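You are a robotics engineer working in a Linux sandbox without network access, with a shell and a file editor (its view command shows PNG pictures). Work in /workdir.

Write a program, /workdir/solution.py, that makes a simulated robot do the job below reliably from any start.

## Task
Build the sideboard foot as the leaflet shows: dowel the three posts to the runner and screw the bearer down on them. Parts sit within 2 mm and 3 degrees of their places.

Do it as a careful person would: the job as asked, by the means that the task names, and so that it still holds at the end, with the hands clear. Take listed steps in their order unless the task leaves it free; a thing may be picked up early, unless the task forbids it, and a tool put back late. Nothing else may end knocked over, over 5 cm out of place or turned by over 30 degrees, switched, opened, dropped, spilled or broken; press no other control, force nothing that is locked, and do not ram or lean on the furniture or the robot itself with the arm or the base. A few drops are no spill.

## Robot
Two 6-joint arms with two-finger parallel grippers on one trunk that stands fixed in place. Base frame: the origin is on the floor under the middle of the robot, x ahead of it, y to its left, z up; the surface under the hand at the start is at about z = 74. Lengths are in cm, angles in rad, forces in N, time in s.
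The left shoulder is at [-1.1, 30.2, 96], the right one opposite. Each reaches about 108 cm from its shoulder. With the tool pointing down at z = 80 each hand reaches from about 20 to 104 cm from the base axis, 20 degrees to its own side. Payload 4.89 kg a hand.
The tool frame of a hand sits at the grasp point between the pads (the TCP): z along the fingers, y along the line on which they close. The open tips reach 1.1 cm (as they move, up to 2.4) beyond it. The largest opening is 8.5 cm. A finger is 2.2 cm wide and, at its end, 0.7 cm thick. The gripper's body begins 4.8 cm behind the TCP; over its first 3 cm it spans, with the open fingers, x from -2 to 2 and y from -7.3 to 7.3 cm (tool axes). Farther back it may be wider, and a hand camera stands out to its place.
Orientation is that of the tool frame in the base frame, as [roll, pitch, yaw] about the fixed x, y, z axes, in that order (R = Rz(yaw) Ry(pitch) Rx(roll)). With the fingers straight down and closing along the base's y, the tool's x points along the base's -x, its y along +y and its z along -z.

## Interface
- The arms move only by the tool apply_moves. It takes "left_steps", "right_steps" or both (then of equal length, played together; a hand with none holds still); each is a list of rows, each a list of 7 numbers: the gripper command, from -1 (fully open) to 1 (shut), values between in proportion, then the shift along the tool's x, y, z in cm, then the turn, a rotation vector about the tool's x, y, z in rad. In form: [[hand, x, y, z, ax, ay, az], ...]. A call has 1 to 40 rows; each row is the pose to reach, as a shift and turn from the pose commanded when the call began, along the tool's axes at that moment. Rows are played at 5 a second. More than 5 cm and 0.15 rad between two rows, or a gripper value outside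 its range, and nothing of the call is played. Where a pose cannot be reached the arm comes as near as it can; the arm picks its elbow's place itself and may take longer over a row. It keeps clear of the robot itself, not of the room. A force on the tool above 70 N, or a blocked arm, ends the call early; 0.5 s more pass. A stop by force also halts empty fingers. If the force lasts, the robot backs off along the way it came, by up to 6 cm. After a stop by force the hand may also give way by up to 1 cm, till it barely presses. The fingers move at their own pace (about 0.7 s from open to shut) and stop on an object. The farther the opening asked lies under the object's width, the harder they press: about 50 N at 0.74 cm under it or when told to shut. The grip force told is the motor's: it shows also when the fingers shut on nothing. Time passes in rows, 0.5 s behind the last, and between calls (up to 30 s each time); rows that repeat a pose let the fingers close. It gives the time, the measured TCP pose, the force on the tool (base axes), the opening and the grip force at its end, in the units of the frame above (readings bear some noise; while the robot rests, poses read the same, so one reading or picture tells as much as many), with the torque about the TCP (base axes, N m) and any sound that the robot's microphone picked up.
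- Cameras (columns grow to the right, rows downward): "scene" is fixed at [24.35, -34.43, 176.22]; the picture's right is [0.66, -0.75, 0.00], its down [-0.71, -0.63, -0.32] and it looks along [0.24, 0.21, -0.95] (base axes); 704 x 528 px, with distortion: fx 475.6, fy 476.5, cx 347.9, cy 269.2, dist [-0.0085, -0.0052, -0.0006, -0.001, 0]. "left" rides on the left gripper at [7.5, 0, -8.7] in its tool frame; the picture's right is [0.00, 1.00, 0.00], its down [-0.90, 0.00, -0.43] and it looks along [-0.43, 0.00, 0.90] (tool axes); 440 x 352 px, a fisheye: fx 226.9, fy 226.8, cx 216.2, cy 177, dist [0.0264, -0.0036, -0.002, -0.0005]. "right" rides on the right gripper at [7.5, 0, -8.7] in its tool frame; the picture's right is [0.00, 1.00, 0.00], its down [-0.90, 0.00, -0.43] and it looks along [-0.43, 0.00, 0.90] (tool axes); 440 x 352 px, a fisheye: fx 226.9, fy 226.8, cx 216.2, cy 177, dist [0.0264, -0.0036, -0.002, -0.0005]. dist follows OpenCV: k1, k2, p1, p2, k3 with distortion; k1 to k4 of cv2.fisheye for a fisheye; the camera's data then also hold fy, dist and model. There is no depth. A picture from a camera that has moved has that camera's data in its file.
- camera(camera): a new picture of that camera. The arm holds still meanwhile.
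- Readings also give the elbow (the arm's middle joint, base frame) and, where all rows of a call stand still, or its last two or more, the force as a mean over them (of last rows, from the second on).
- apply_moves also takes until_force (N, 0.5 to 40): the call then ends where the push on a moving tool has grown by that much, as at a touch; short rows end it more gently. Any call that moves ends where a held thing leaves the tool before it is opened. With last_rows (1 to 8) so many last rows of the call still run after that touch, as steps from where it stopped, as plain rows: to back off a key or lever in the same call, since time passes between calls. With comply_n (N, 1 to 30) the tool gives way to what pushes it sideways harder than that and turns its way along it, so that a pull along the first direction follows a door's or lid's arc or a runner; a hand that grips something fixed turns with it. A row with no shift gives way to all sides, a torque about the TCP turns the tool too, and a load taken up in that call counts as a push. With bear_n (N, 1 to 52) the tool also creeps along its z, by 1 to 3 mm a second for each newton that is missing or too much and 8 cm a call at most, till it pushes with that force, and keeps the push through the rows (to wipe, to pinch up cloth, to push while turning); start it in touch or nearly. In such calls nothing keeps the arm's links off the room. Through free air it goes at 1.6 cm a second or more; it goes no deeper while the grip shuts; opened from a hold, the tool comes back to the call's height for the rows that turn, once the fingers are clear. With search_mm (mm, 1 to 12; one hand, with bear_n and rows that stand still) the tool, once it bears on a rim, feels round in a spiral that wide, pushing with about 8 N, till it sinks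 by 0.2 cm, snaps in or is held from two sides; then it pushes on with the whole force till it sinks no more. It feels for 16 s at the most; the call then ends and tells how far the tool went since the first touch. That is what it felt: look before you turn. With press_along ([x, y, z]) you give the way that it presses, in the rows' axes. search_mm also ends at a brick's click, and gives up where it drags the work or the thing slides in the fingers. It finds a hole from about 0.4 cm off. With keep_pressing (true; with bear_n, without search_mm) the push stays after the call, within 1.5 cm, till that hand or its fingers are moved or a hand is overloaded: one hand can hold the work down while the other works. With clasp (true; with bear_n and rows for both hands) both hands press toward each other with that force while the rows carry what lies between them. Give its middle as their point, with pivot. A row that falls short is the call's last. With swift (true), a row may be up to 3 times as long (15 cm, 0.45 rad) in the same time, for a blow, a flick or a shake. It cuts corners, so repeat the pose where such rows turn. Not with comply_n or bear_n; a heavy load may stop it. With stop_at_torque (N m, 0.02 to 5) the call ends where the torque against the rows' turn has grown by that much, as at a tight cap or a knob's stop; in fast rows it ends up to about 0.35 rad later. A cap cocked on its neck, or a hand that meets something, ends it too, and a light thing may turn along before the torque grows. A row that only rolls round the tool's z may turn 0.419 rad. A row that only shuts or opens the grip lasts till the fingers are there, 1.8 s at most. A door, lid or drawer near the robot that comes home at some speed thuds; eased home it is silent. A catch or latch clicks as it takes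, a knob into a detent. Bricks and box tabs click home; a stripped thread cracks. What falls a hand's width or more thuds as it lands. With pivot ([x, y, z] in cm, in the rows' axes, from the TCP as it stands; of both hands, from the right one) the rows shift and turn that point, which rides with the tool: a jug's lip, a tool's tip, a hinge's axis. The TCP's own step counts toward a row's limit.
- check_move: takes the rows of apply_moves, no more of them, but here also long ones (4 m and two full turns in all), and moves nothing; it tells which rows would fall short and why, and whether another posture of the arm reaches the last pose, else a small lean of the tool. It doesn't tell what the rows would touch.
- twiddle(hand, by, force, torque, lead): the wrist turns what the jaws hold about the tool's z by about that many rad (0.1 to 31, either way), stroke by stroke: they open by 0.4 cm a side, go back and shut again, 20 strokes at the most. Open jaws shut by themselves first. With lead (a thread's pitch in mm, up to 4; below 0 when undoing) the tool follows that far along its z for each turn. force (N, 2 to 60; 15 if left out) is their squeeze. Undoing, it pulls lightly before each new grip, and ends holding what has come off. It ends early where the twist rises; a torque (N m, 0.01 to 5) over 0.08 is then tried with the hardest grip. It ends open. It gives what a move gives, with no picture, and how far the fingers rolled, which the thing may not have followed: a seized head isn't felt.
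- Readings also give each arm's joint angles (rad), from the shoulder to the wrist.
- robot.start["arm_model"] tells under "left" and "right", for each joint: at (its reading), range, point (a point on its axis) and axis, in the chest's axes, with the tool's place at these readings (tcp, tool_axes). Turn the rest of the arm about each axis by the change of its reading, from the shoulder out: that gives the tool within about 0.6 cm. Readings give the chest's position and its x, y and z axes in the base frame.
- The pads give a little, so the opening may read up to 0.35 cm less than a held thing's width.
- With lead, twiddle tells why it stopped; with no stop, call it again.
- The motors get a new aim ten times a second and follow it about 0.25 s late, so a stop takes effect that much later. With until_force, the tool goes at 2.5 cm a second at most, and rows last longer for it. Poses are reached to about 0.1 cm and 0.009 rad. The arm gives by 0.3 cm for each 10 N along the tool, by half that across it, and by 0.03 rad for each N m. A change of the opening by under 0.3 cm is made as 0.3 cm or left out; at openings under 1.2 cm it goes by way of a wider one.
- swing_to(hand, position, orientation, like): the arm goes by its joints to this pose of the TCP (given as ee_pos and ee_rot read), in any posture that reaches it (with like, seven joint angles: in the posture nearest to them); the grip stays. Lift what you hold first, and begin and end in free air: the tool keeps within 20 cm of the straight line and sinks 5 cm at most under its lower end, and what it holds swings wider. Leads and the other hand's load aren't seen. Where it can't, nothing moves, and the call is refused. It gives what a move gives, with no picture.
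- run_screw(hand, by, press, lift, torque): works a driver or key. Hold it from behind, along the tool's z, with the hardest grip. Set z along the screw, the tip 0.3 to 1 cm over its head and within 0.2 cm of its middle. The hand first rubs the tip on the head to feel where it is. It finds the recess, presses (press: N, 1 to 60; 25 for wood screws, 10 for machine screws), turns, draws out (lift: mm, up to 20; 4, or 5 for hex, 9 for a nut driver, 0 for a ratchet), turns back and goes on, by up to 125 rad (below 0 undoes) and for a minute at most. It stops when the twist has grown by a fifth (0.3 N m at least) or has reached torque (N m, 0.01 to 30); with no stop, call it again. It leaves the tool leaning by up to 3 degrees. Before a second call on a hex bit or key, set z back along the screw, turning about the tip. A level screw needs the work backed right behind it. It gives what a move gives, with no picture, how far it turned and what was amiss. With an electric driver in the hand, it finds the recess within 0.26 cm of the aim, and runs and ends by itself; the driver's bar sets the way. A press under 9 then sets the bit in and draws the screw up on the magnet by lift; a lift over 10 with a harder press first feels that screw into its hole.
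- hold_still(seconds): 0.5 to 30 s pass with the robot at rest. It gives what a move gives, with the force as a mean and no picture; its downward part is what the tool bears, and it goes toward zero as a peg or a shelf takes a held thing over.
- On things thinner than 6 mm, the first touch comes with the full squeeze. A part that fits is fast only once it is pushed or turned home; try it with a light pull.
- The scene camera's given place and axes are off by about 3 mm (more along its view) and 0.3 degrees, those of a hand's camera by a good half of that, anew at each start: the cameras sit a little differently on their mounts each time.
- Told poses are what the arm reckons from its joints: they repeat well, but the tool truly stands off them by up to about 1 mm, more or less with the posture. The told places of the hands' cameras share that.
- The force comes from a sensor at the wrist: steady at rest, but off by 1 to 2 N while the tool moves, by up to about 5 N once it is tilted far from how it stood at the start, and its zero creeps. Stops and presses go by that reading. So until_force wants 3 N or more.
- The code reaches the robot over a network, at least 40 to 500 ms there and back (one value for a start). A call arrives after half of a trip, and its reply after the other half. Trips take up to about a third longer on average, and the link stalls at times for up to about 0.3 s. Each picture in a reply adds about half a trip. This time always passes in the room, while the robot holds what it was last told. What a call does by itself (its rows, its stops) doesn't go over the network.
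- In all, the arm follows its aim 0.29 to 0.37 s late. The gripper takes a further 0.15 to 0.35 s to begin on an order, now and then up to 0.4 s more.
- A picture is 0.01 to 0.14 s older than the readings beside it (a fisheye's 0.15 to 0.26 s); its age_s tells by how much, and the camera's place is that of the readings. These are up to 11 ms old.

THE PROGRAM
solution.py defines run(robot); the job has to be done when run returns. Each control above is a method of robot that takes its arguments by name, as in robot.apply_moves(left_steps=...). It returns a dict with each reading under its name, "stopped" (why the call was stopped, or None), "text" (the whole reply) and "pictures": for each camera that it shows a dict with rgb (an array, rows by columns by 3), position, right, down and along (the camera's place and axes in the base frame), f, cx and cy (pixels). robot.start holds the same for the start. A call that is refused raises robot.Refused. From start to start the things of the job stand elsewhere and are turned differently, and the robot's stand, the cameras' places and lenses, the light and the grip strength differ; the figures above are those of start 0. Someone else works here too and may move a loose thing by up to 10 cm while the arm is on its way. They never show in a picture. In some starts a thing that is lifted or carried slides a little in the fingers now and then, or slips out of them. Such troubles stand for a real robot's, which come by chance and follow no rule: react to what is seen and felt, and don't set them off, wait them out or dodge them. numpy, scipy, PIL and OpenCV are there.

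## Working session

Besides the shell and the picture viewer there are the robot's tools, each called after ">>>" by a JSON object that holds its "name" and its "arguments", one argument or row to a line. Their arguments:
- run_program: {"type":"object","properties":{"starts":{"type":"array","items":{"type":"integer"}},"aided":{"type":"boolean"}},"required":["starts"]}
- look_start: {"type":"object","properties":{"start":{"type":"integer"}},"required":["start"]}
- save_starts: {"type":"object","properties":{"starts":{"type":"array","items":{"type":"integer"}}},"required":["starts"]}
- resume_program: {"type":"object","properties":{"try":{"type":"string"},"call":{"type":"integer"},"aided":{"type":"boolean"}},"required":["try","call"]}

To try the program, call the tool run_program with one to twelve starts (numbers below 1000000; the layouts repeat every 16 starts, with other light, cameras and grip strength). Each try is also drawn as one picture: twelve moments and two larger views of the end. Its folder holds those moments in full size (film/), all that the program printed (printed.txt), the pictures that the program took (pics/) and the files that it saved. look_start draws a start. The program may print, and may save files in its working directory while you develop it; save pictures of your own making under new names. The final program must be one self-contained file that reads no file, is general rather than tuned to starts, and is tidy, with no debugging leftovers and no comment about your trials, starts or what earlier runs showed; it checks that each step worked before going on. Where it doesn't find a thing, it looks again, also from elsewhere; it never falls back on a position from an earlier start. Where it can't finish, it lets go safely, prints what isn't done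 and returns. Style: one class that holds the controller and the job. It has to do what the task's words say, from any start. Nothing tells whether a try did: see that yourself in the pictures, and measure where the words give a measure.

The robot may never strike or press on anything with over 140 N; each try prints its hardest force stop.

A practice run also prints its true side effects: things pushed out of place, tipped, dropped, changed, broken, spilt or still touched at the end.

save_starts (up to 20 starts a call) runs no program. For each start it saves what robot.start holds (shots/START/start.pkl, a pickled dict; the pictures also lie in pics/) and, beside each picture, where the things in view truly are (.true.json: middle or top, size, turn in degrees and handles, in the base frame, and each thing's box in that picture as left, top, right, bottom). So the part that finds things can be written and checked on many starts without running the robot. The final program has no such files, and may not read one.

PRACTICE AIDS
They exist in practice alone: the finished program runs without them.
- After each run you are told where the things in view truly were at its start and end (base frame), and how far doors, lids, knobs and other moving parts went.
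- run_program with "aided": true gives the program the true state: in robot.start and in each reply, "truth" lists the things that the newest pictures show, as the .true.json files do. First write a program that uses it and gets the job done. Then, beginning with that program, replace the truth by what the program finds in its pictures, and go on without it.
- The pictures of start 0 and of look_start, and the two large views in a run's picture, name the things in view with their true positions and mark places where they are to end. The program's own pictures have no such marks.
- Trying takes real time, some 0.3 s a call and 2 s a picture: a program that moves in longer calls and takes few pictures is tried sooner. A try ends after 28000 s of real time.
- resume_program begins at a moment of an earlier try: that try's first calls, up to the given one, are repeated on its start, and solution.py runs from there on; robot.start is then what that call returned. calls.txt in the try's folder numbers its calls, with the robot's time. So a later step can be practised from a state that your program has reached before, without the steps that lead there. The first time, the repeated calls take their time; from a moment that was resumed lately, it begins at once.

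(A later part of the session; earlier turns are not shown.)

```bash
cd /workdir && ls && ls dev && cat dev/a_vision.py
```

```text
dev
pics
runs
shots
solution.py
start0
a_vision.py
b_job.py
cal.pkl
cam0.py
dbg.py
e1.py
e2.py
e3.py
e4.py
e5.py
e6.py
e7.py
e8.py
e9.py
m1.py
mont.py
show.py
t1.py
t2.py
t3.py
t4.py
t5.py
t6.py
t7.py
t8.py
t9.py
tlib.py
x1.py
x2.py
x3.py
xlib.py
xlib2.py
"""Builds the sideboard foot: dowels and posts on the runner, the bearer screwed down on them.

Lengths are in cm, angles in rad, forces in N. A pose is a 4 x 4 matrix in the base frame. A part's
frame has its origin in the middle of its box, x along its length and z up.
"""
from itertools import product
from types import SimpleNamespace as Record

import cv2
import numpy as np
from scipy import ndimage
from scipy.optimize import least_squares
from scipy.spatial.transform import Rotation

BENCH = 74.0
BENCH_TINT = np.array([0.84, 1.0, 1.12])
AREA = (16.0, 84.0, -66.0, 46.0)

RUNNER = Record(name='runner', size=(36.0, 5.0, 2.6), top=2.6, hue=(8, 30),
                marks=(-14.1, -10.9, 0.0, 10.9, 14.1), mark_radius=0.38)
BEARER = Record(name='bearer', size=(33.0, 5.0, 1.8), top=1.8, hue=(8, 30),
                marks=(-12.5, 0.0, 12.5), mark_radius=0.24)
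WIDE = Record(name='wide post', size=(5.6, 3.6, 6.0), top=6.0, hue=None, marks=(0.0,), mark_radius=0.15)
NARROW = Record(name='narrow post', size=(4.0, 3.6, 6.0), top=6.0, hue=None, marks=(0.0,), mark_radius=0.15)
STAND = Record(name='stand', size=(12.0, 6.0, 3.9), top=3.9, hue=(30, 62), marks=(), mark_radius=0.0)
BLOCK = Record(name='tool block', size=(19.0, 7.0, 7.0), top=7.0, hue=(30, 62), marks=(), mark_radius=0.0)
DRIVER = Record(name='driver', size=(3.95, 3.95, 10.4), top=22.45, hue=(8, 30), marks=(), mark_radius=0.0)
DRIVER_SEAT = 4.2
COUNTERSINK = 0.1


# ---------------------------------------------------------------------------------------- geometry

def pose(position=(0, 0, 0), turn=(0, 0, 0)):
    """The pose with this position and rotation vector."""
    out = np.eye(4)
    out[:3, :3] = Rotation.from_rotvec(turn).as_matrix()
    out[:3, 3] = position
    return out


def upright(x, y, z, yaw):
    return pose((x, y, z), (0, 0, yaw))


def inverse(frame):
    return np.linalg.inv(frame)


def carry(frame, points):
    """Points given in a frame, in that frame's parent."""
    return np.asarray(points, float) @ frame[:3, :3].T + frame[:3, 3]


def turn_of(frame):
    return Rotation.from_matrix(frame[:3, :3]).as_rotvec()


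def yaw_of(frame):
    return np.arctan2(frame[1, 0], frame[0, 0])


def wrap(angle, period=2 * np.pi):
    return (angle + period / 2) % period - period / 2


def corners(size):
    return np.array(list(product((-0.5, 0.5), repeat=3))) * size


def tip_reach(width):
    """How far the finger tips stand beyond the TCP at this opening."""
    return 2.4 - 5.7 * (1 - np.sqrt(1 - (width / 11.4 - 0.1) ** 2))


MOUNT = pose((7.5, 0, -8.7), (0, -0.4455, 0)) @ pose(turn=(0, 0, np.pi / 2))


# ---------------------------------------------------------------------------------------- pictures

def project(view, points, frame=None):
    """Pixels of base-frame points in a fisheye view."""
    frame = view.frame if frame is None else frame
    local = (np.asarray(points, float) - frame[:3, 3]) @ frame[:3, :3]
    radius = np.hypot(local[..., 0], local[..., 1]) + 1e-9
    angle = np.minimum(np.arctan2(radius, local[..., 2]), 1.5)
    bent = angle * np.polyval([*view.dist[::-1], 1.0], angle ** 2)
    return local[..., :2] * (bent / radius)[..., None] * view.focal + view.centre


def cast(view, pixels, height):
    """Where the rays through these pixels meet the level plane at this height."""
    flat = (np.asarray(pixels, float) - view.centre) / view.focal
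    bent = np.hypot(flat[..., 0], flat[..., 1]) + 1e-9
    angle = bent
    for _ in range(5):
        angle = bent / np.polyval([*view.dist[::-1], 1.0], angle ** 2)
    rays = np.concatenate([flat * (np.sin(angle) / bent)[..., None], np.cos(angle)[..., None]], -1)
    rays = rays @ view.frame[:3, :3].T
    return view.frame[:3, 3] + rays * ((height - view.frame[2, 3]) / rays[..., 2])[..., None]


def sample(image, pixels):
    """The image at these pixels, zero outside it."""
    grid = np.asarray(pixels, np.float32)
    rows = grid.reshape(-1, grid.shape[-2], 2)
    out = cv2.remap(image, rows[..., 0], rows[..., 1], cv2.INTER_LINEAR, borderMode=cv2.BORDER_CONSTANT)
    return out.reshape(grid.shape[:-1] + image.shape[2:])


def cover(view, mask, points, grow=2):
    """Clears the mask where a convex body with these corners is seen."""
    points = np.asarray(points, float)
    share = np.linspace(0, 1, 5)[:, None, None, None]
    filled = (points[:, None] * share + points[None] * (1 - share)).reshape(-1, 3)
    outline = cv2.convexHull(np.round(project(view, filled)).astype(np.int32))
    cv2.fillConvexPoly(mask, outline, 0)
    cv2.polylines(mask, [outline], True, 0, 2 * grow + 1)


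def finger_boxes(width):
    """The gripper's fingers and links as (low corner, high corner) in the tool frame, for +y."""
    half, tip = width / 2, tip_reach(width)
    return [((-1.15, half, tip - 4.0), (1.15, half + 0.8, tip)),
            ((-0.9, half, tip - 6.0), (0.9, half + 1.7, tip - 1.6)),
            ((-1.9, half * 0.8 + 0.2, tip - 7.5), (1.9, half + 3.6, tip - 4.6)),
            ((-1.9, 0.5 * half + 0.6, -9.0), (1.9, 7.5, tip - 6.0))]


def make_view(picture, width, mount_error):
    """A hand camera's picture with its corrected pose, colour maps and the mask of usable pixels."""
    told = np.eye(4)
    left, _, right = np.linalg.svd(np.array([picture['right'], picture['down'], picture['along']], float).T)
    told[:3, :3], told[:3, 3] = left @ right, picture['position']
    view = Record(told=told, frame=told @ mount_error, tool=told @ inverse(MOUNT),
                  dist=np.array(picture['dist'], float), centre=np.array([picture['cx'], picture['cy']]),
                  focal=np.array([picture['f'], picture['fy']]))
    rgb = cv2.GaussianBlur(picture['rgb'].astype(np.float32), (0, 0), 0.7)
    rows, columns = np.indices(rgb.shape[:2])
    usable = ((np.hypot(columns - view.centre[0], rows - view.centre[1]) < 1.04 * view.focal[0])
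              & (rows < view.centre[1] + 0.52 * view.focal[1])).astype(np.uint8)
    usable[:2] = usable[:, :2] = usable[:, -2:] = 0
    for (low, high), side in product(finger_boxes(width), (1, -1)):
        cover(view, usable, carry(view.tool, np.array(list(product(*zip(low, high)))) * (1, side, 1)))
    view.usable = usable.astype(np.float32)
    red, green, blue = rgb[usable > 0].T
    blueness = (blue - red) / (blue + red + 20)
    bench = np.median(rgb[usable > 0][blueness > 0.55 * np.percentile(blueness, 92)], axis=0)
    view.rgb = rgb * (BENCH_TINT * bench[1] / bench).astype(np.float32)
    view.light = np.log(rgb.mean(axis=2) + 8)
    view.warmth = (view.rgb[..., 0] - view.rgb[..., 2]) / (view.rgb[..., 0] + view.rgb[..., 2] + 20)
    glare = np.clip((rgb.min(axis=2) - 215) / 25, 0, 1)
    view.solid = np.maximum(np.clip((view.warmth + 0.105) / 0.06, 0, 1), glare)
    view.pale = view.solid * np.clip((0.17 - view.warmth) / 0.05, 0, 1)
    hue, saturation = hue_of(view.rgb)
    view.orange = (np.clip((saturation - 0.6) / 0.12, 0, 1) * np.clip((13 - np.abs(hue - 19)) / 3, 0, 1)).astype(np.float32)
    return view


def hue_of(rgb):
    """Hue in degrees and saturation of colours in the last axis."""
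    red, green, blue = np.moveaxis(np.asarray(rgb, float), -1, 0)
    high, low = np.max(rgb, axis=-1), np.min(rgb, axis=-1)
    return np.degrees(np.arctan2(np.sqrt(3) * (green - blue), 2 * red - green - blue)), (high - low) / (high + 1)


# ---------------------------------------------------------------------------------------- fitting

def box_edges(size, eye):
    """Points on the box edges seen from the eye (box frame): place, direction, on the outline or not."""
    size = np.asarray(size, float)
    points, directions, outline = [], [], []
    for axis in range(3):
        first, second = (axis + 1) % 3, (axis + 2) % 3
        for a, b in product((-1, 1), repeat=2):
            seen = [sign * eye[k] > size[k] / 2 for k, sign in ((first, a), (second, b))]
            if not any(seen):
                continue
            count = int(np.clip(size[axis] / 0.3, 4, 28))
            edge = np.zeros((count, 3))
            edge[:, axis] = np.linspace(-1, 1, count) * (size[axis] / 2 - min(0.35, size[axis] / 5))
            edge[:, first], edge[:, second] = a * size[first] / 2, b * size[second] / 2
            points.append(edge)
            directions.append(np.tile(np.eye(3)[axis], (count, 1)))
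            outline.append(np.full(count, not all(seen)))
    return np.concatenate(points), np.concatenate(directions), np.concatenate(outline)


def peak(scores):
    """Sub-sample index and height of the highest value in each row, and whether it is a true peak."""
    best = np.argmax(scores, axis=1)
    inner = np.clip(best, 1, scores.shape[1] - 2)
    before, at, after = (scores[np.arange(len(best)), inner + k] for k in (-1, 0, 1))
    shift = 0.5 * (before - after) / np.minimum(before - 2 * at + after, -1e-9)
    return inner + np.clip(shift, -0.5, 0.5), at, best == inner


def find_edges(view, usable, part, frame, reach):
    """Looks across the part's predicted edges, up to reach pixels away, for the real ones."""
    points, directions, outline = box_edges(part.size, carry(inverse(frame), view.frame[:3, 3]))
    pixels = project(view, carry(frame, points))
    along = project(view, carry(frame, points + 0.05 * directions)) - pixels
    length = np.linalg.norm(along, axis=1, keepdims=True)
    along /= length + 1e-9
    normals = along[:, ::-1] * (1, -1)
    inward = project(view, carry(frame, points * 0.98)) - pixels
    normals *= np.where(np.sum(normals * inward, axis=1) > 0, -1, 1)[:, None]
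    steps = np.arange(-reach - 1, reach + 1.1, 0.5)
    grid = (pixels[:, None] + steps[:, None] * normals[:, None])[None] + \
        np.array([-1.5, 0, 1.5])[:, None, None, None] * along[:, None]
    seen = (sample(usable, grid[1])[:, np.abs(steps) <= 3] > 0.99).all(axis=1) & (length[:, 0] > 0.08)
    free = sample(usable, grid[1])[:, 2:-2] > 0.99
    solid = sample(view.solid, grid).mean(axis=0)
    if reach > 3:
        seen &= outline
        scores = (solid[:, :-4] - solid[:, 4:]) * (1 - 0.4 * np.abs(steps[2:-2]) / reach)
        floor = 0.15
    else:
        colour = sample(view.rgb, grid).mean(axis=0)
        change = colour[:, 4:] - colour[:, :-4]
        change -= 0.6 * change.mean(axis=2, keepdims=True)
        scores = np.linalg.norm(change, axis=2) / (colour.mean(axis=(1, 2))[:, None] + 10)
        floor = 0.035
    index, height, true = peak(scores * free)
    offsets = steps[2] + 0.5 * index
    found = seen & true & (height > floor)
    return Record(points=points[found], normals=normals[found], weights=np.clip(height / floor / 3, 0.3, 1)[found],
                  pixels=(pixels + offsets[:, None] * normals)[found], sought=int(seen.sum()))


def find_mark(view, usable, frame, place, radius, reach):
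    """The pixel of a dark round hole near this place of the frame's top plane, and its darkness."""
    step = 0.03
    line = np.arange(-int((reach + 2.2 * radius) / step), int((reach + 2.2 * radius) / step) + 1) * step
    patch = np.stack([*np.meshgrid(line, line, indexing='ij'), np.zeros((len(line),) * 2)], -1) + place
    pixels = project(view, carry(frame, patch))
    middle = len(line) // 2
    near = slice(middle - int(1.4 * radius / step), middle + int(1.4 * radius / step) + 1)
    if sample(usable, pixels[near, near]).min() < 0.99:
        return None, 0.0
    light = sample(view.light, pixels)
    level = np.median(light)
    dark = np.clip(level - light, -0.2, 0.75) * (sample(usable, pixels) > 0.99)
    score = cv2.GaussianBlur(dark, (0, 0), 0.6 * radius / step) - cv2.GaussianBlur(dark, (0, 0), 1.4 * radius / step)
    window = np.hypot(*np.meshgrid(line, line)) <= reach
    row, column = np.unravel_index(np.argmax(np.where(window, score, -1)), score.shape)
    if np.hypot(line[row], line[column]) > reach - 1.5 * step:
        return None, 0.0
    shift = [peak(np.array([cut]))[0][0] - 1 for cut in (score[row - 1:row + 2, column], score[row, column - 1:column + 2])]
    spot = np.add(place, (line[row] + step * shift[0], line[column] + step * shift[1], 0))
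    return project(view, carry(frame, spot)), float(score[row, column])


def observe(view, usable, part, frame, reach, marks):
    """The edge points and holes of a part found in a view, as constraints along pixel directions."""
    seen = find_edges(view, usable, part, frame, reach)
    seen.edges, seen.marks = len(seen.points), []
    for x in marks if reach <= 4 else ():
        place = np.array([x, 0, part.size[2] / 2 - COUNTERSINK * (part is BEARER)])
        pixel, darkness = find_mark(view, usable, frame, place, part.mark_radius, 0.45)
        if darkness > 0.33 * part.mark_radius:
            seen.marks.append(x)
            seen.points = np.vstack([seen.points, place, place])
            seen.normals = np.vstack([seen.normals, np.eye(2)])
            seen.pixels = np.vstack([seen.pixels, pixel, pixel])
            seen.weights = np.append(seen.weights, [16 * part.mark_radius] * 2)
    return seen


def misfit(view, seen, frame, camera=None):
    return np.sum((project(view, carry(frame, seen.points), camera) - seen.pixels) * seen.normals, axis=1)


def soften(errors, scale):
    """Residuals whose squares sum to a Cauchy loss."""
    return np.sign(errors) * scale * np.sqrt(np.log1p((errors / scale) ** 2))


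def masks_for(views, others):
    """Each view's usable pixels without those covered by the other (size, pose) boxes."""
    masks = []
    for view in views:
        mask = view.usable.copy()
        for size, frame in others:
            cover(view, mask, carry(frame, corners(size)))
        masks.append(mask)
    return masks


ON_BENCH = (3.0, 3.0, 0, 0, 0, 0.5)


def fit(views, part, start, slack=ON_BENCH, reaches=(10, 6, 4, 2.5, 2), others=(), marks=None):
    """Refines a part's pose. slack is the prior's spread along and about the part's axes; 0 is fixed.

    The result's quality is the share of the edge points in view that lie where the pose puts them.
    """
    free = np.flatnonzero(slack)
    masks = masks_for(views, others)

    def placed(values):
        change = np.zeros(6)
        change[free] = values
        return start @ pose(change[:3], change[3:])

    values = np.zeros(len(free))
    for reach in reaches:
        seen = [observe(view, mask, part, placed(values), reach, part.marks if marks is None else marks)
                for view, mask in zip(views, masks)]

        def residuals(trial):
            frame = placed(trial)
            return np.concatenate([s.weights * soften(misfit(v, s, frame), max(0.7, reach / 4))
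                                   for v, s in zip(views, seen)] + [trial / np.asarray(slack)[free]])

        values = least_squares(residuals, values, method='lm', max_nfev=40).x
    frame = placed(values)
    good = sum(np.sum(np.abs(misfit(v, s, frame)[:s.edges]) < 1.2) for v, s in zip(views, seen))
    sought = sum(s.sought for s in seen)
    return Record(part=part, frame=frame, quality=good / max(sought, 20), sought=sought,
                  marks={x for s in seen for x in s.marks})


def calibrate(views, start):
    """The camera's error on its mount, from views of the runner's holes with the hand turned differently."""
    values = np.zeros(9)
    spread = np.array([0.15, 0.15, 0.15, 0.004, 0.004, 0.004, 2, 2, 0.2])

    def unpack(trial):
        return pose(trial[:3], trial[3:6]), start @ upright(trial[6], trial[7], 0, trial[8])

    for reach in (6, 4, 3, 2):
        error, frame = unpack(values)
        for view in views:
            view.frame = view.told @ error
        seen = [observe(view, view.usable, RUNNER, frame, reach, RUNNER.marks) for view in views]

        def residuals(trial):
            error, frame = unpack(trial)
            return np.concatenate([s.weights * soften(misfit(v, s, frame, v.told @ error), max(0.7, reach / 4))
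                                   for v, s in zip(views, seen)] + [trial / spread])

        values = least_squares(residuals, values, method='lm', x_scale=spread).x
    error, frame = unpack(values)
    errors = np.concatenate([misfit(v, s, frame, v.told @ error)[s.edges:] for v, s in zip(views, seen)])
    return error, frame, errors


# ---------------------------------------------------------------------------------------- searching

def plan_grid(step, area=AREA):
    return np.stack(np.meshgrid(np.arange(area[0], area[1], step), np.arange(area[2], area[3], step),
                                indexing='ij'), -1)


def hull(views, grid, height, layer='solid'):
    """How surely no view sees the bench through each point of a level grid, and how many views see it."""
    points = np.dstack([grid, np.full(grid.shape[:2], height)])
    solid, count = np.ones(grid.shape[:2], np.float32), np.zeros(grid.shape[:2])
    for view in views:
        pixels = project(view, points)
        usable = sample(view.usable, pixels) > 0.99
        solid = np.where(usable, np.minimum(solid, sample(getattr(view, layer), pixels)), solid)
        count += usable
    return solid * (count > 0), count


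def candidates(views, part, count, area=AREA):
    """Poses at which the views show an outline like that of the part's top, best first."""
    step, gap, rim = 0.25, 0.4, 1.2
    grid = plan_grid(step, area)
    solid, seen = hull(views, grid, BENCH + part.top - 0.1, 'solid' if part.hue else 'pale')
    solid[seen == 0] = 0.6
    length, width = part.size[:2]
    half = int((np.hypot(length, width) / 2 + rim) / step) + 2
    x, y = np.meshgrid(*[np.arange(-half, half + 1) * step] * 2, indexing='ij')
    best, yaws = np.zeros_like(solid), np.zeros_like(solid)
    for yaw in np.arange(-np.pi, 0, min(0.13, 0.9 / length)):
        along = np.abs(x * np.cos(yaw) + y * np.sin(yaw)) - length / 2
        across = np.abs(y * np.cos(yaw) - x * np.sin(yaw)) - width / 2
        zones = [(0.7, (along < 0) & (across < 0)),
                 (0.3, (along < 0) & (along > -0.8) & (across < 0)),
                 (-0.45, (along > gap) & (along < rim) & (across < 0)),
                 (-0.45, (across > gap) & (across < rim) & (along < 0))]
        kernel = sum(weight * zone / zone.sum() for weight, zone in zones)
        score = cv2.filter2D(solid, -1, kernel.astype(np.float32), borderType=cv2.BORDER_REPLICATE)
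        yaws[score > best] = yaw
        best = np.maximum(best, score)
    found = []
    while len(found) < count and best.max() > 0.45:
        cell = np.unravel_index(np.argmax(best), best.shape)
        found.append(upright(*grid[cell], BENCH + part.top - part.size[2] / 2, yaws[cell]))
        best[np.linalg.norm(grid - grid[cell], axis=2) < max(3.0, length / 5)] = 0
    return found


def driver_spots(views, count):
    """Places at which the views show something tall and orange, best first."""
    grid, score, spots = plan_grid(0.25), 0, []
    for z in (88.0, 91.0, 94.0):
        points = np.dstack([grid, np.full(grid.shape[:2], z)])
        orange = [sample(view.orange * view.usable, project(view, points)) for view in views]
        score = score + (np.sum(orange, axis=0) - 0.7 * np.max(orange, axis=0)) * hull(views, grid, z)[0]
    score = cv2.GaussianBlur(score, (0, 0), 5)
    while len(spots) < count and score.max() > 0.1:
        spots.append(grid[np.unravel_index(np.argmax(score), score.shape)])
        score[np.linalg.norm(grid - spots[-1], axis=2) < 5] = 0
    return spots


def fit_block(views, spot):
    """The tool block under a driver at this place; the driver stands at its -x end."""
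    near = [view for view in views if np.linalg.norm(view.frame[:2, 3] - spot) < 40]
    starts = [upright(*spot, BENCH + 3.5, yaw) @ pose((DRIVER_SEAT, 0, 0)) for yaw in np.arange(-np.pi, np.pi, 0.3)]
    return max((fit(near, BLOCK, start, reaches=(7, 4, 2.5), others=[((4.6, 4.6, 15), upright(*spot, 89, 0))])
                for start in starts), key=lambda seen: seen.quality)


def top_colour(views, part, frame):
    """The median colour of a part's top over the views."""
    spots = np.array(list(product(np.linspace(-0.4, 0.4, 9), np.linspace(-0.35, 0.35, 5), [0.5]))) * part.size
    colours = [np.zeros((0, 3))]
    for view in views:
        pixels = project(view, carry(frame, spots))
        colours.append(sample(view.rgb, pixels)[sample(view.usable, pixels) > 0.99])
    colours = np.concatenate(colours)
    return np.median(colours, axis=0) if len(colours) else np.zeros(3)
```

```bash
cd /workdir && cat dev/b_job.py
```

```text
# ---------------------------------------------------------------------------------------- the job

HANDS = ('left', 'right')
OPEN = 8.5
FLIP = np.diag([-1.0, 1.0, -1.0, 1.0])
SURVEY = (((54, 2, 108), (40, -40, 106)), ((68, 20, 108), (64, -36, 108)), ((40, 26, 106), (40, -12, 106)))
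PARKING = {'left': (42, 34, 104), 'right': (38, -44, 106)}
SLOTS = tuple(product((-4.5, -1.5, 1.5, 4.5), (-1.5, 1.5)))
RUNNER_TOP = BENCH + 2.6


class Trouble(Exception):
    """A step cannot be finished."""


def pointing_down(point, yaw=0.0):
    """The tool pose with the fingers straight down; at yaw 0 the camera is on the robot's side."""
    return upright(*point, yaw) @ FLIP


def heading(tool):
    return np.arctan2(-tool[0, 1], tool[1, 1])


def raised(frame, height):
    return pose((0, 0, height)) @ frame


def at_height(frame, z):
    return raised(frame, z - frame[2, 3])


def between(start, goal, stride):
    """Poses along the straight way from start to goal, close enough for rows."""
    shift, turn = goal[:3, 3] - start[:3, 3], turn_of(inverse(start) @ goal)
    count = int(max(1, np.ceil(np.linalg.norm(shift) / stride), np.ceil(np.linalg.norm(turn) / 0.13)))
    return [pose(share * shift) @ start @ pose(turn=share * turn) for share in np.arange(1, count + 1) / count]


def lattice(low, high):
    """Points spread over a box."""
    return np.array(list(product(*[np.linspace(a, b, int((b - a) / 2) + 2) for a, b in zip(low, high)])))


def hand_points(width):
    """Points all over the gripper, its camera and the wrist, in the tool frame."""
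    fingers = np.vstack([lattice(*box) for box in finger_boxes(width)])
    return np.vstack([fingers, fingers * (1, -1, 1), lattice((4, -2, -12), (9.5, 2, -8)),
                      lattice((-4, -4, -26), (4, 4, -9))])


def gap(points, boxes):
    """The least distance from the points to the (size, pose) boxes."""
    outside = [np.abs(carry(inverse(frame), points)) - np.divide(size, 2) for size, frame in boxes]
    return min((np.linalg.norm(np.maximum(each, 0), axis=-1).min() for each in outside), default=np.inf)


class FootBuilder:
    """The controller of both arms and the job that they do."""

    def __init__(self, robot):
        self.robot = robot
        self.reading = robot.start
        self.aim = {hand: self.tool(hand) for hand in HANDS}
        self.opening = dict.fromkeys(HANDS, OPEN)
        self.mount = {hand: np.eye(4) for hand in HANDS}
        self.held = dict.fromkeys(HANDS)
        self.things = []
        self.mounted = {}

    # ------------------------------------------------------------------------------------ moving

    def tool(self, hand):
        return pose(self.reading[f'{hand}_ee_pos'],
                    Rotation.from_euler('xyz', self.reading[f'{hand}_ee_rot']).as_rotvec())

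    def width(self, hand):
        return self.reading[f'{hand}_width']

    def load(self, hand):
        return self.reading[f'{hand}_ft_force'][2]

    def play(self, ways, **options):
        """Leads the hands through their lists of poses; tells why a call was stopped, or None."""
        length = max(map(len, ways.values()))
        for first in range(0, length, 22):
            rows = {}
            for hand, way in ways.items():
                stretch = [way[min(k, len(way) - 1)] for k in range(first, min(first + 22, length))]
                steps = [inverse(self.aim[hand]) @ goal for goal in stretch]
                grip = 1 - 2 * self.opening[hand] / OPEN
                rows[f'{hand}_steps'] = [[grip, *step[:3, 3].tolist(), *turn_of(step).tolist()] for step in steps]
                self.aim[hand] = stretch[-1]
            self.reading = self.robot.apply_moves(**rows, **options)
            for hand in ways:
                off = np.abs(self.aim[hand][:3, 3] - self.tool(hand)[:3, 3]).max()
                went = np.linalg.norm(rows[f'{hand}_steps'][-1][1:4]) > 1
                if self.reading['stopped'] or (went and off > 0.13 and abs(self.load(hand)) < 5):
                    self.aim[hand] = self.tool(hand)
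            if self.reading['stopped']:
                return self.reading['stopped']
        return None

    def way(self, hand, goals, stride=4.0, rest=0):
        poses = [self.aim[hand]]
        for goal in goals:
            poses += between(poses[-1], goal, stride)
        return poses[1:] + poses[-1:] * rest

    def move(self, hand, *goals, stride=4.0, rest=0, **options):
        return self.play({hand: self.way(hand, goals, stride, rest)}, **options)

    def jaws(self, hand, opening):
        self.opening[hand] = opening
        self.play({hand: [self.aim[hand]] * 3})
        return self.width(hand)

    def settle(self, hand, goal, reach=0.0):
        """Brings the point at this reach along the tool to its goal as closely as the arm can."""
        point = (0, 0, reach)
        for _ in range(4):
            shift = carry(goal, point) - carry(self.tool(hand), point)
            turn = turn_of(goal @ inverse(self.tool(hand)))
            if np.abs(shift[:2]).max() < 0.055 and np.abs(turn).max() < 0.009:
                break
            turned = pose(turn=turn * (np.abs(turn) > 0.005)) @ self.aim[hand]
            turned[:3, 3] += carry(self.aim[hand], point) - carry(turned, point) + shift * (0.8, 0.8, 0)
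            self.move(hand, turned, rest=1)

    def lower(self, hand, z, force, stride=0.25):
        """Goes straight down to this height, or until the push has grown by this force; True at a touch."""
        return bool(self.move(hand, at_height(self.aim[hand], z), stride=stride, until_force=force))

    def boxes(self, *without):
        left_out = [*without, *self.held.values()]
        return [(thing.part.size, thing.frame) for thing in self.things
                if not any(thing is other for other in left_out)]

    def room(self, hand, tools, *without):
        """How near the hand and its load come to the things on the bench at these poses."""
        points = hand_points(self.opening[hand])
        load = self.held[hand]
        if load:
            size = np.array(load.part.size)
            points = np.vstack([points, carry(load.in_hand, lattice(-size / 2, size / 2))])
        return gap(np.vstack([carry(tool, points) for tool in tools]), self.boxes(*without))

    def travel(self, hand, goal, rest=2):
        """Goes up, across at the lowest clear height, and down to the goal."""
        start = self.aim[hand]
        middle = pointing_down((start[:3, 3] + goal[:3, 3]) / 2, (heading(start) + heading(goal)) / 2)
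        needed = min(2.0, self.room(hand, [start]), self.room(hand, [goal])) - 0.2
        for z in np.arange(max(start[2, 3], goal[2, 3]), 130, 2.0):
            first, second, third = (at_height(each, z) for each in (start, middle, goal))
            if self.room(hand, between(first, second, 2) + between(second, third, 2)) > needed:
                break
        stops = [first] * bool(z > start[2, 3] + 0.1) + [second, third] + [goal] * bool(z > goal[2, 3] + 0.1)
        return self.move(hand, *stops, rest=rest)

    def park(self, hand):
        self.travel(hand, pointing_down(PARKING[hand]), rest=0)

    # ------------------------------------------------------------------------------------ looking

    def look(self, hand):
        return make_view(self.robot.camera(camera=hand)['pictures'][hand], self.width(hand), self.mount[hand])

    def view_from(self, hand, goal):
        self.travel(hand, goal)
        return self.look(hand)

    def search(self, views, parts, count, area=AREA):
        """The things of these kinds that the views show, best first."""
        found = []
        for part in parts:
            for start in candidates(views, part, count, area):
                seen = fit(views, part, start, reaches=(5, 4, 2.5, 2))
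                hue = hue_of(top_colour(views, part, seen.frame))[0]
                if seen.quality > 0.35 and (not part.hue or part.hue[0] < hue < part.hue[1]):
                    found.append(seen)
        return sorted(found, key=lambda seen: -seen.quality)

    def refit(self, thing, views, **options):
        seen = fit(views, thing.part, thing.frame, others=self.covers(thing), **options)
        thing.frame, thing.quality, thing.marks = seen.frame, seen.quality, seen.marks
        return seen

    def covers(self, thing):
        """The boxes of the things that may hide this one from above."""
        top = thing.frame[2, 3] + thing.part.size[2] / 2
        boxes = [(other.part.size, other.frame) for other in self.things
                 if other is not thing and all(other is not load for load in self.held.values())
                 and other.frame[2, 3] + other.part.size[2] / 2 > top + 0.1]
        return boxes + [(load.part.size, self.tool(hand) @ load.in_hand)
                        for hand, load in self.held.items() if load and load is not thing]

    def survey(self):
        self.play({hand: self.way(hand, [at_height(self.aim[hand], 108)]) for hand in HANDS})
        views = []
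        for places in SURVEY:
            self.play({hand: self.way(hand, [pointing_down(place)], rest=2) for hand, place in zip(HANDS, places)})
            views += [self.look(hand) for hand in HANDS]
        self.overview = views
        boards = self.search(views, [RUNNER, BEARER], 3, (16, 70, -35, 15))
        self.runner = next(seen for seen in boards if seen.part is RUNNER and len(seen.marks) >= 2)
        self.things = [self.runner]
        self.bearer = self.adopt(seen for seen in boards if seen.part is BEARER)
        self.block = self.adopt(seen for seen in (fit_block(views, spot) for spot in driver_spots(views, 3)) if seen.quality > 0.45)
        self.stand = self.adopt(self.search(views, [STAND], 5, (16, 84, -66, 0)))
        posts = self.search(views, [WIDE, NARROW], 6, (16, 84, -5, 36))
        self.posts = [self.adopt(posts) for _ in range(3)]
        sides = [self.block.frame @ upright(x, 0, DRIVER.top - 5.2 - 3.5, 0) for x in (-DRIVER_SEAT, DRIVER_SEAT)]
        self.driver = Record(part=DRIVER, frame=sides[0])
        self.spare = Record(part=Record(name='hand driver', size=(3.4, 3.4, 13.0)), frame=at_height(sides[1], 87.3))
        self.things += [self.driver, self.spare]

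    def adopt(self, found):
        """Takes the first of the found things that stands clear of the known ones."""
        for seen in found:
            if gap(carry(seen.frame, lattice(*np.outer((-0.4, 0.4), seen.part.size))), self.boxes()) > 0:
                self.things.append(seen)
                return seen
        raise Trouble('not found')

    def over_runner(self, x, z, turn=0.0):
        return pointing_down([*carry(self.runner.frame, (x, 0, 0))[:2], z], yaw_of(self.runner.frame) + np.pi / 2 + turn)

    def calibrate_camera(self, hand):
        views = [self.view_from(hand, self.over_runner(*place)) for place in ((0, 86, 0), (-7, 86, 1.1), (-7, 86, -1.1))]
        self.refit(self.runner, views)
        self.mount[hand], self.runner.frame, errors = calibrate(views, self.runner.frame)
        for view in self.overview[HANDS.index(hand)::2]:
            view.frame = view.told @ self.mount[hand]
        print('calibration', hand, len(errors), errors.std())

    def sort_posts(self):
        for post in self.posts:
            view = self.view_from('left', pointing_down([*post.frame[:2, 3], 88]))
            views = [view, *[v for v in self.overview if np.linalg.norm(v.frame[:2, 3] - post.frame[:2, 3]) < 30]]
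            best = max((fit(views, part, post.frame @ pose(turn=(0, 0, turn)), reaches=(8, 6, 4, 2.5, 2))
                        for part in (WIDE, NARROW) for turn in (0, np.pi / 2)), key=lambda seen: seen.quality)
            vars(post).update(vars(best))
            print('post', post.part.name, post.quality, post.frame[:2, 3])

    def sort_slots(self):
        self.opening['right'] = OPEN
        yaw = wrap(yaw_of(self.stand.frame) + np.pi / 2, np.pi)
        views = [self.view_from('right', pointing_down([*self.stand.frame[:2, 3], 87], yaw) @ pose((ahead, side, 0)))
                 for ahead, side in ((-2, 2.5), (-2, -2.5), (-5, 0))]
        self.refit(self.stand, views)
        ring = np.array([(np.cos(a), np.sin(a), 0) for a in np.arange(0, 6.2, 0.4)])
        grey = {}
        for slot in SLOTS:
            spots = carry(self.stand.frame, np.array([0.22 * ring, 0.8 * ring]) + (*slot, 2.8))
            colours = np.array([sample(view.rgb, project(view, spots)) for view in views])
            yellow = np.median(np.log((colours[..., 1] + 5) / (colours[..., 2] + 5)), axis=2)
            grey[slot] = np.mean(yellow[:, 1] - yellow[:, 0])
        print('slots', {k: round(float(v), 2) for k, v in grey.items()})
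        order = sorted(SLOTS, key=grey.get)
        self.dowel_slots, self.screw_slots = sorted(order[:5]), sorted(order[5:])

    # ------------------------------------------------------------------------------------ dowels

    def take_dowel(self):
        slot = self.dowel_slots.pop(0)
        self.opening['right'] = 2.4

        def grasp():
            return pointing_down([*carry(self.stand.frame, (*slot, 0))[:2], 80.6],
                                 wrap(yaw_of(self.stand.frame) + np.pi / 2, np.pi))
        self.refit(self.stand, [self.view_from('right', raised(grasp(), 6) @ pose((-2, 0, 0)))])
        self.move('right', raised(grasp(), 2), rest=1)
        self.lower('right', 80.6, 8, 0.5)
        self.settle('right', grasp(), 2.0)
        self.jaws('right', 0)
        self.look('right')
        place = at_height(upright(*carry(self.stand.frame, (*slot, 0)), heading(self.tool('right'))), 77.8)
        in_hand = inverse(self.tool('right')) @ place
        in_hand[1, 3] = 0
        self.held['right'] = Record(part=DOWEL, in_hand=in_hand)
        self.move('right', raised(self.aim['right'], 2), stride=0.5)
        self.move('right', raised(self.aim['right'], 2))

    def set_dowel(self, x):
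        self.take_dowel()
        dowel = self.held['right']
        self.refit(self.runner, [self.view_from('right', self.over_runner(x, 85) @ pose((-2, 0, 0)))])
        print('runner', self.runner.quality, self.runner.marks, 'in hand', dowel.in_hand[:3, 3])
        goal = self.over_runner(x, RUNNER_TOP + 4.3 + 0.3) @ pose((-dowel.in_hand[0, 3], 0, 0))
        self.move('right', goal, stride=2, rest=1)
        self.settle('right', goal, 4.3)
        self.look('right')
        self.push_dowel(x)

    def push_dowel(self, x):
        self.lower('right', 79.4, 15, 0.15)
        self.look('right')
        self.jaws('right', 2.4)
        dowel, self.held['right'] = self.held['right'], None
        self.move('right', at_height(self.aim['right'], 82.5), stride=2)
        self.press('right', 78.0, 48)

    def press(self, hand, top, force):
        """Presses on what is under the shut fingers; tells at which height its top then is."""
        self.jaws(hand, 0)
        self.lower(hand, top + 2.0, 6, 0.3)
        for _ in range(6):
            if self.load(hand) > force - 4 or self.tool(hand)[2, 3] < top + 1.9:
                break
            self.move(hand, raised(self.aim[hand], -0.036 * (force - self.load(hand))), stride=0.4, rest=1)
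        height = self.tool(hand)[2, 3] - 2.3
        self.move(hand, at_height(self.aim[hand], height + 6), stride=2)
        print('pressed', height)
        return height

    # ------------------------------------------------------------------------------------ posts

    def grips(self, frame, height, turns):
        """Tool poses over a part, turned by these angles against it, that the wrist can reach."""
        yaws = [wrap(yaw_of(frame) + turn) for turn in turns]
        return [pointing_down(carry(frame, (0, 0, height)), yaw) for yaw in yaws if abs(yaw) < 2.2]

    def measure_load(self, hand, slack):
        load = self.held[hand]
        view = self.look(hand)
        seen = fit([view], load.part, self.tool(hand) @ load.in_hand, slack, reaches=(4, 4, 2.5, 2, 2))
        moved = inverse(load.in_hand) @ inverse(self.tool(hand)) @ seen.frame
        load.in_hand = load.in_hand @ moved
        print('load', seen.quality, seen.sought, seen.marks, moved[:3, 3], turn_of(moved) * 1000)
        return view

    def take_post(self, post):
        self.opening['left'] = post.part.size[0] + 2.0
        grasp = min(self.grips(post.frame, 1.5, (np.pi / 2, -np.pi / 2)), key=lambda tool: abs(heading(tool)))
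        offset = inverse(post.frame) @ grasp
        self.refit(post, [self.view_from('left', raised(grasp, 7))])
        print('post', post.quality, post.marks)
        self.move('left', raised(post.frame @ offset, 4), rest=1)
        self.lower('left', 78.5, 8, 0.5)
        self.settle('left', post.frame @ offset)
        self.jaws('left', 0)
        post.in_hand = inverse(offset)
        self.held['left'] = post
        self.move('left', raised(self.aim['left'], 3), stride=1.5, rest=2)
        self.measure_load('left', (0.01, 0.3, 0.5, 0.1, 0, 0))

    def set_post(self, post, x):
        self.take_post(post)
        hover = self.over_runner(x, 87) @ pose((-5, 0, 0))
        self.travel('left', hover)
        view = self.measure_load('left', (0.01, 0.3, 0.5, 0.1, 0, 0))
        self.refit(self.runner, [view], marks=[m for m in RUNNER.marks if m > x + 3])
        print('runner', self.runner.quality, self.runner.marks)
        goal = min((self.runner.frame @ upright(x, 0, 4.3 + 1.4 + 0.3, turn) @ inverse(post.in_hand) for turn in (0, np.pi)),
                   key=lambda tool: abs(heading(tool)))
        self.move('left', raised(goal, 1), goal, stride=2, rest=1)
        self.settle('left', goal, 4.5)
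        self.look('left')
        self.push_post(post, x)

    def push_post(self, post, x):
        self.lower('left', 80.9, 22, 0.15)
        self.jaws('left', post.part.size[0] + 2.0)
        self.held['left'] = None
        post.frame = self.runner.frame @ pose((x, 0, 4.3))
        self.move('left', at_height(self.aim['left'], 87.0), stride=2)
        self.press('left', 82.6, 64 if post.part is WIDE else 48)

    # ------------------------------------------------------------------------------------ bearer

    def set_bearer(self):
        bearer = self.bearer
        self.opening['left'] = 7.5
        self.refit(self.runner, [self.view_from('left', self.over_runner(0, 94) @ pose((-4, 0, 0)))], marks=())
        yaw = wrap(yaw_of(bearer.frame) + np.pi / 2, np.pi)
        self.refit(bearer, [self.view_from('left', pointing_down([*bearer.frame[:2, 3], 87], yaw) @ pose((-4, 0, 0)))])
        print('bearer', bearer.quality, bearer.marks)
        grasp = max(self.grips(bearer.frame, 1.5, (0, np.pi)), key=heading)
        self.refit(bearer, [self.view_from('left', raised(grasp, 7))])
        grasp = max(self.grips(bearer.frame, 1.5, (0, np.pi)), key=heading)
        self.move('left', raised(grasp, 3), rest=1)
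        self.lower('left', grasp[2, 3], 8, 0.5)
        self.settle('left', grasp)
        bearer.in_hand = inverse(self.tool('left')) @ bearer.frame
        self.jaws('left', 0)
        self.held['left'] = bearer
        self.move('left', raised(self.aim['left'], 3), stride=1.5, rest=2)
        self.measure_load('left', (0.3, 0.1, 0.5, 0, 0.1, 0.01))
        goal = max((self.runner.frame @ upright(0, 0, 1.3 + 6 + 0.9, turn) @ inverse(bearer.in_hand) for turn in (0, np.pi)), key=heading)
        self.travel('left', raised(goal, 2.5))
        self.measure_load('left', (0.3, 0.1, 0.5, 0, 0.1, 0.01))
        goal = max((self.runner.frame @ upright(0, 0, 1.3 + 6 + 0.9, turn) @ inverse(bearer.in_hand) for turn in (0, np.pi)), key=heading)
        self.move('left', raised(goal, 0.4), stride=1, rest=1)
        self.settle('left', raised(goal, 0.4))
        self.lower('left', goal[2, 3] - 0.5, 5, 0.1)
        self.jaws('left', 7.5)
        bearer.frame = at_height(upright(*(self.tool('left') @ bearer.in_hand)[:3, 3], yaw_of(self.runner.frame)), 83.5)
        self.held['left'] = None
        self.move('left', raised(self.aim['left'], 5), stride=2)
        view = self.view_from('left', self.over_runner(0, 94) @ pose((-4, 0, 0)))
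        self.refit(bearer, [view])
        print('bearer', bearer.quality, bearer.marks, [carry(inverse(self.runner.frame) @ bearer.frame, (x, 0, 0)) for x in BEARER.marks])

    # ------------------------------------------------------------------------------------ screws

    def take_driver(self):
        driver = self.driver
        self.opening['right'] = 7.0
        yaw = wrap(yaw_of(driver.frame) + np.pi / 2)
        views = [self.view_from('right', pointing_down([*driver.frame[:2, 3], 101], yaw + turn)) for turn in (0, np.pi / 2)]
        self.refit(driver, views, reaches=(8, 5, 3, 2))
        print('driver', driver.quality, driver.frame[:3, 3])
        grasp = pointing_down([*driver.frame[:2, 3], 93.6], wrap(yaw_of(driver.frame) + np.pi))
        self.move('right', raised(grasp, 5), rest=1)
        self.lower('right', grasp[2, 3], 8, 0.5)
        self.settle('right', grasp)
        self.jaws('right', 0)
        self.home = self.tool('right')
        driver.in_hand = inverse(self.home) @ driver.frame
        self.held['right'] = driver
        self.look('right')
        self.move('right', raised(self.aim['right'], 7), stride=1, rest=2)
        self.look('right')


DOWEL = Record(name='dowel', size=(0.8, 0.8, 3.0))
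```

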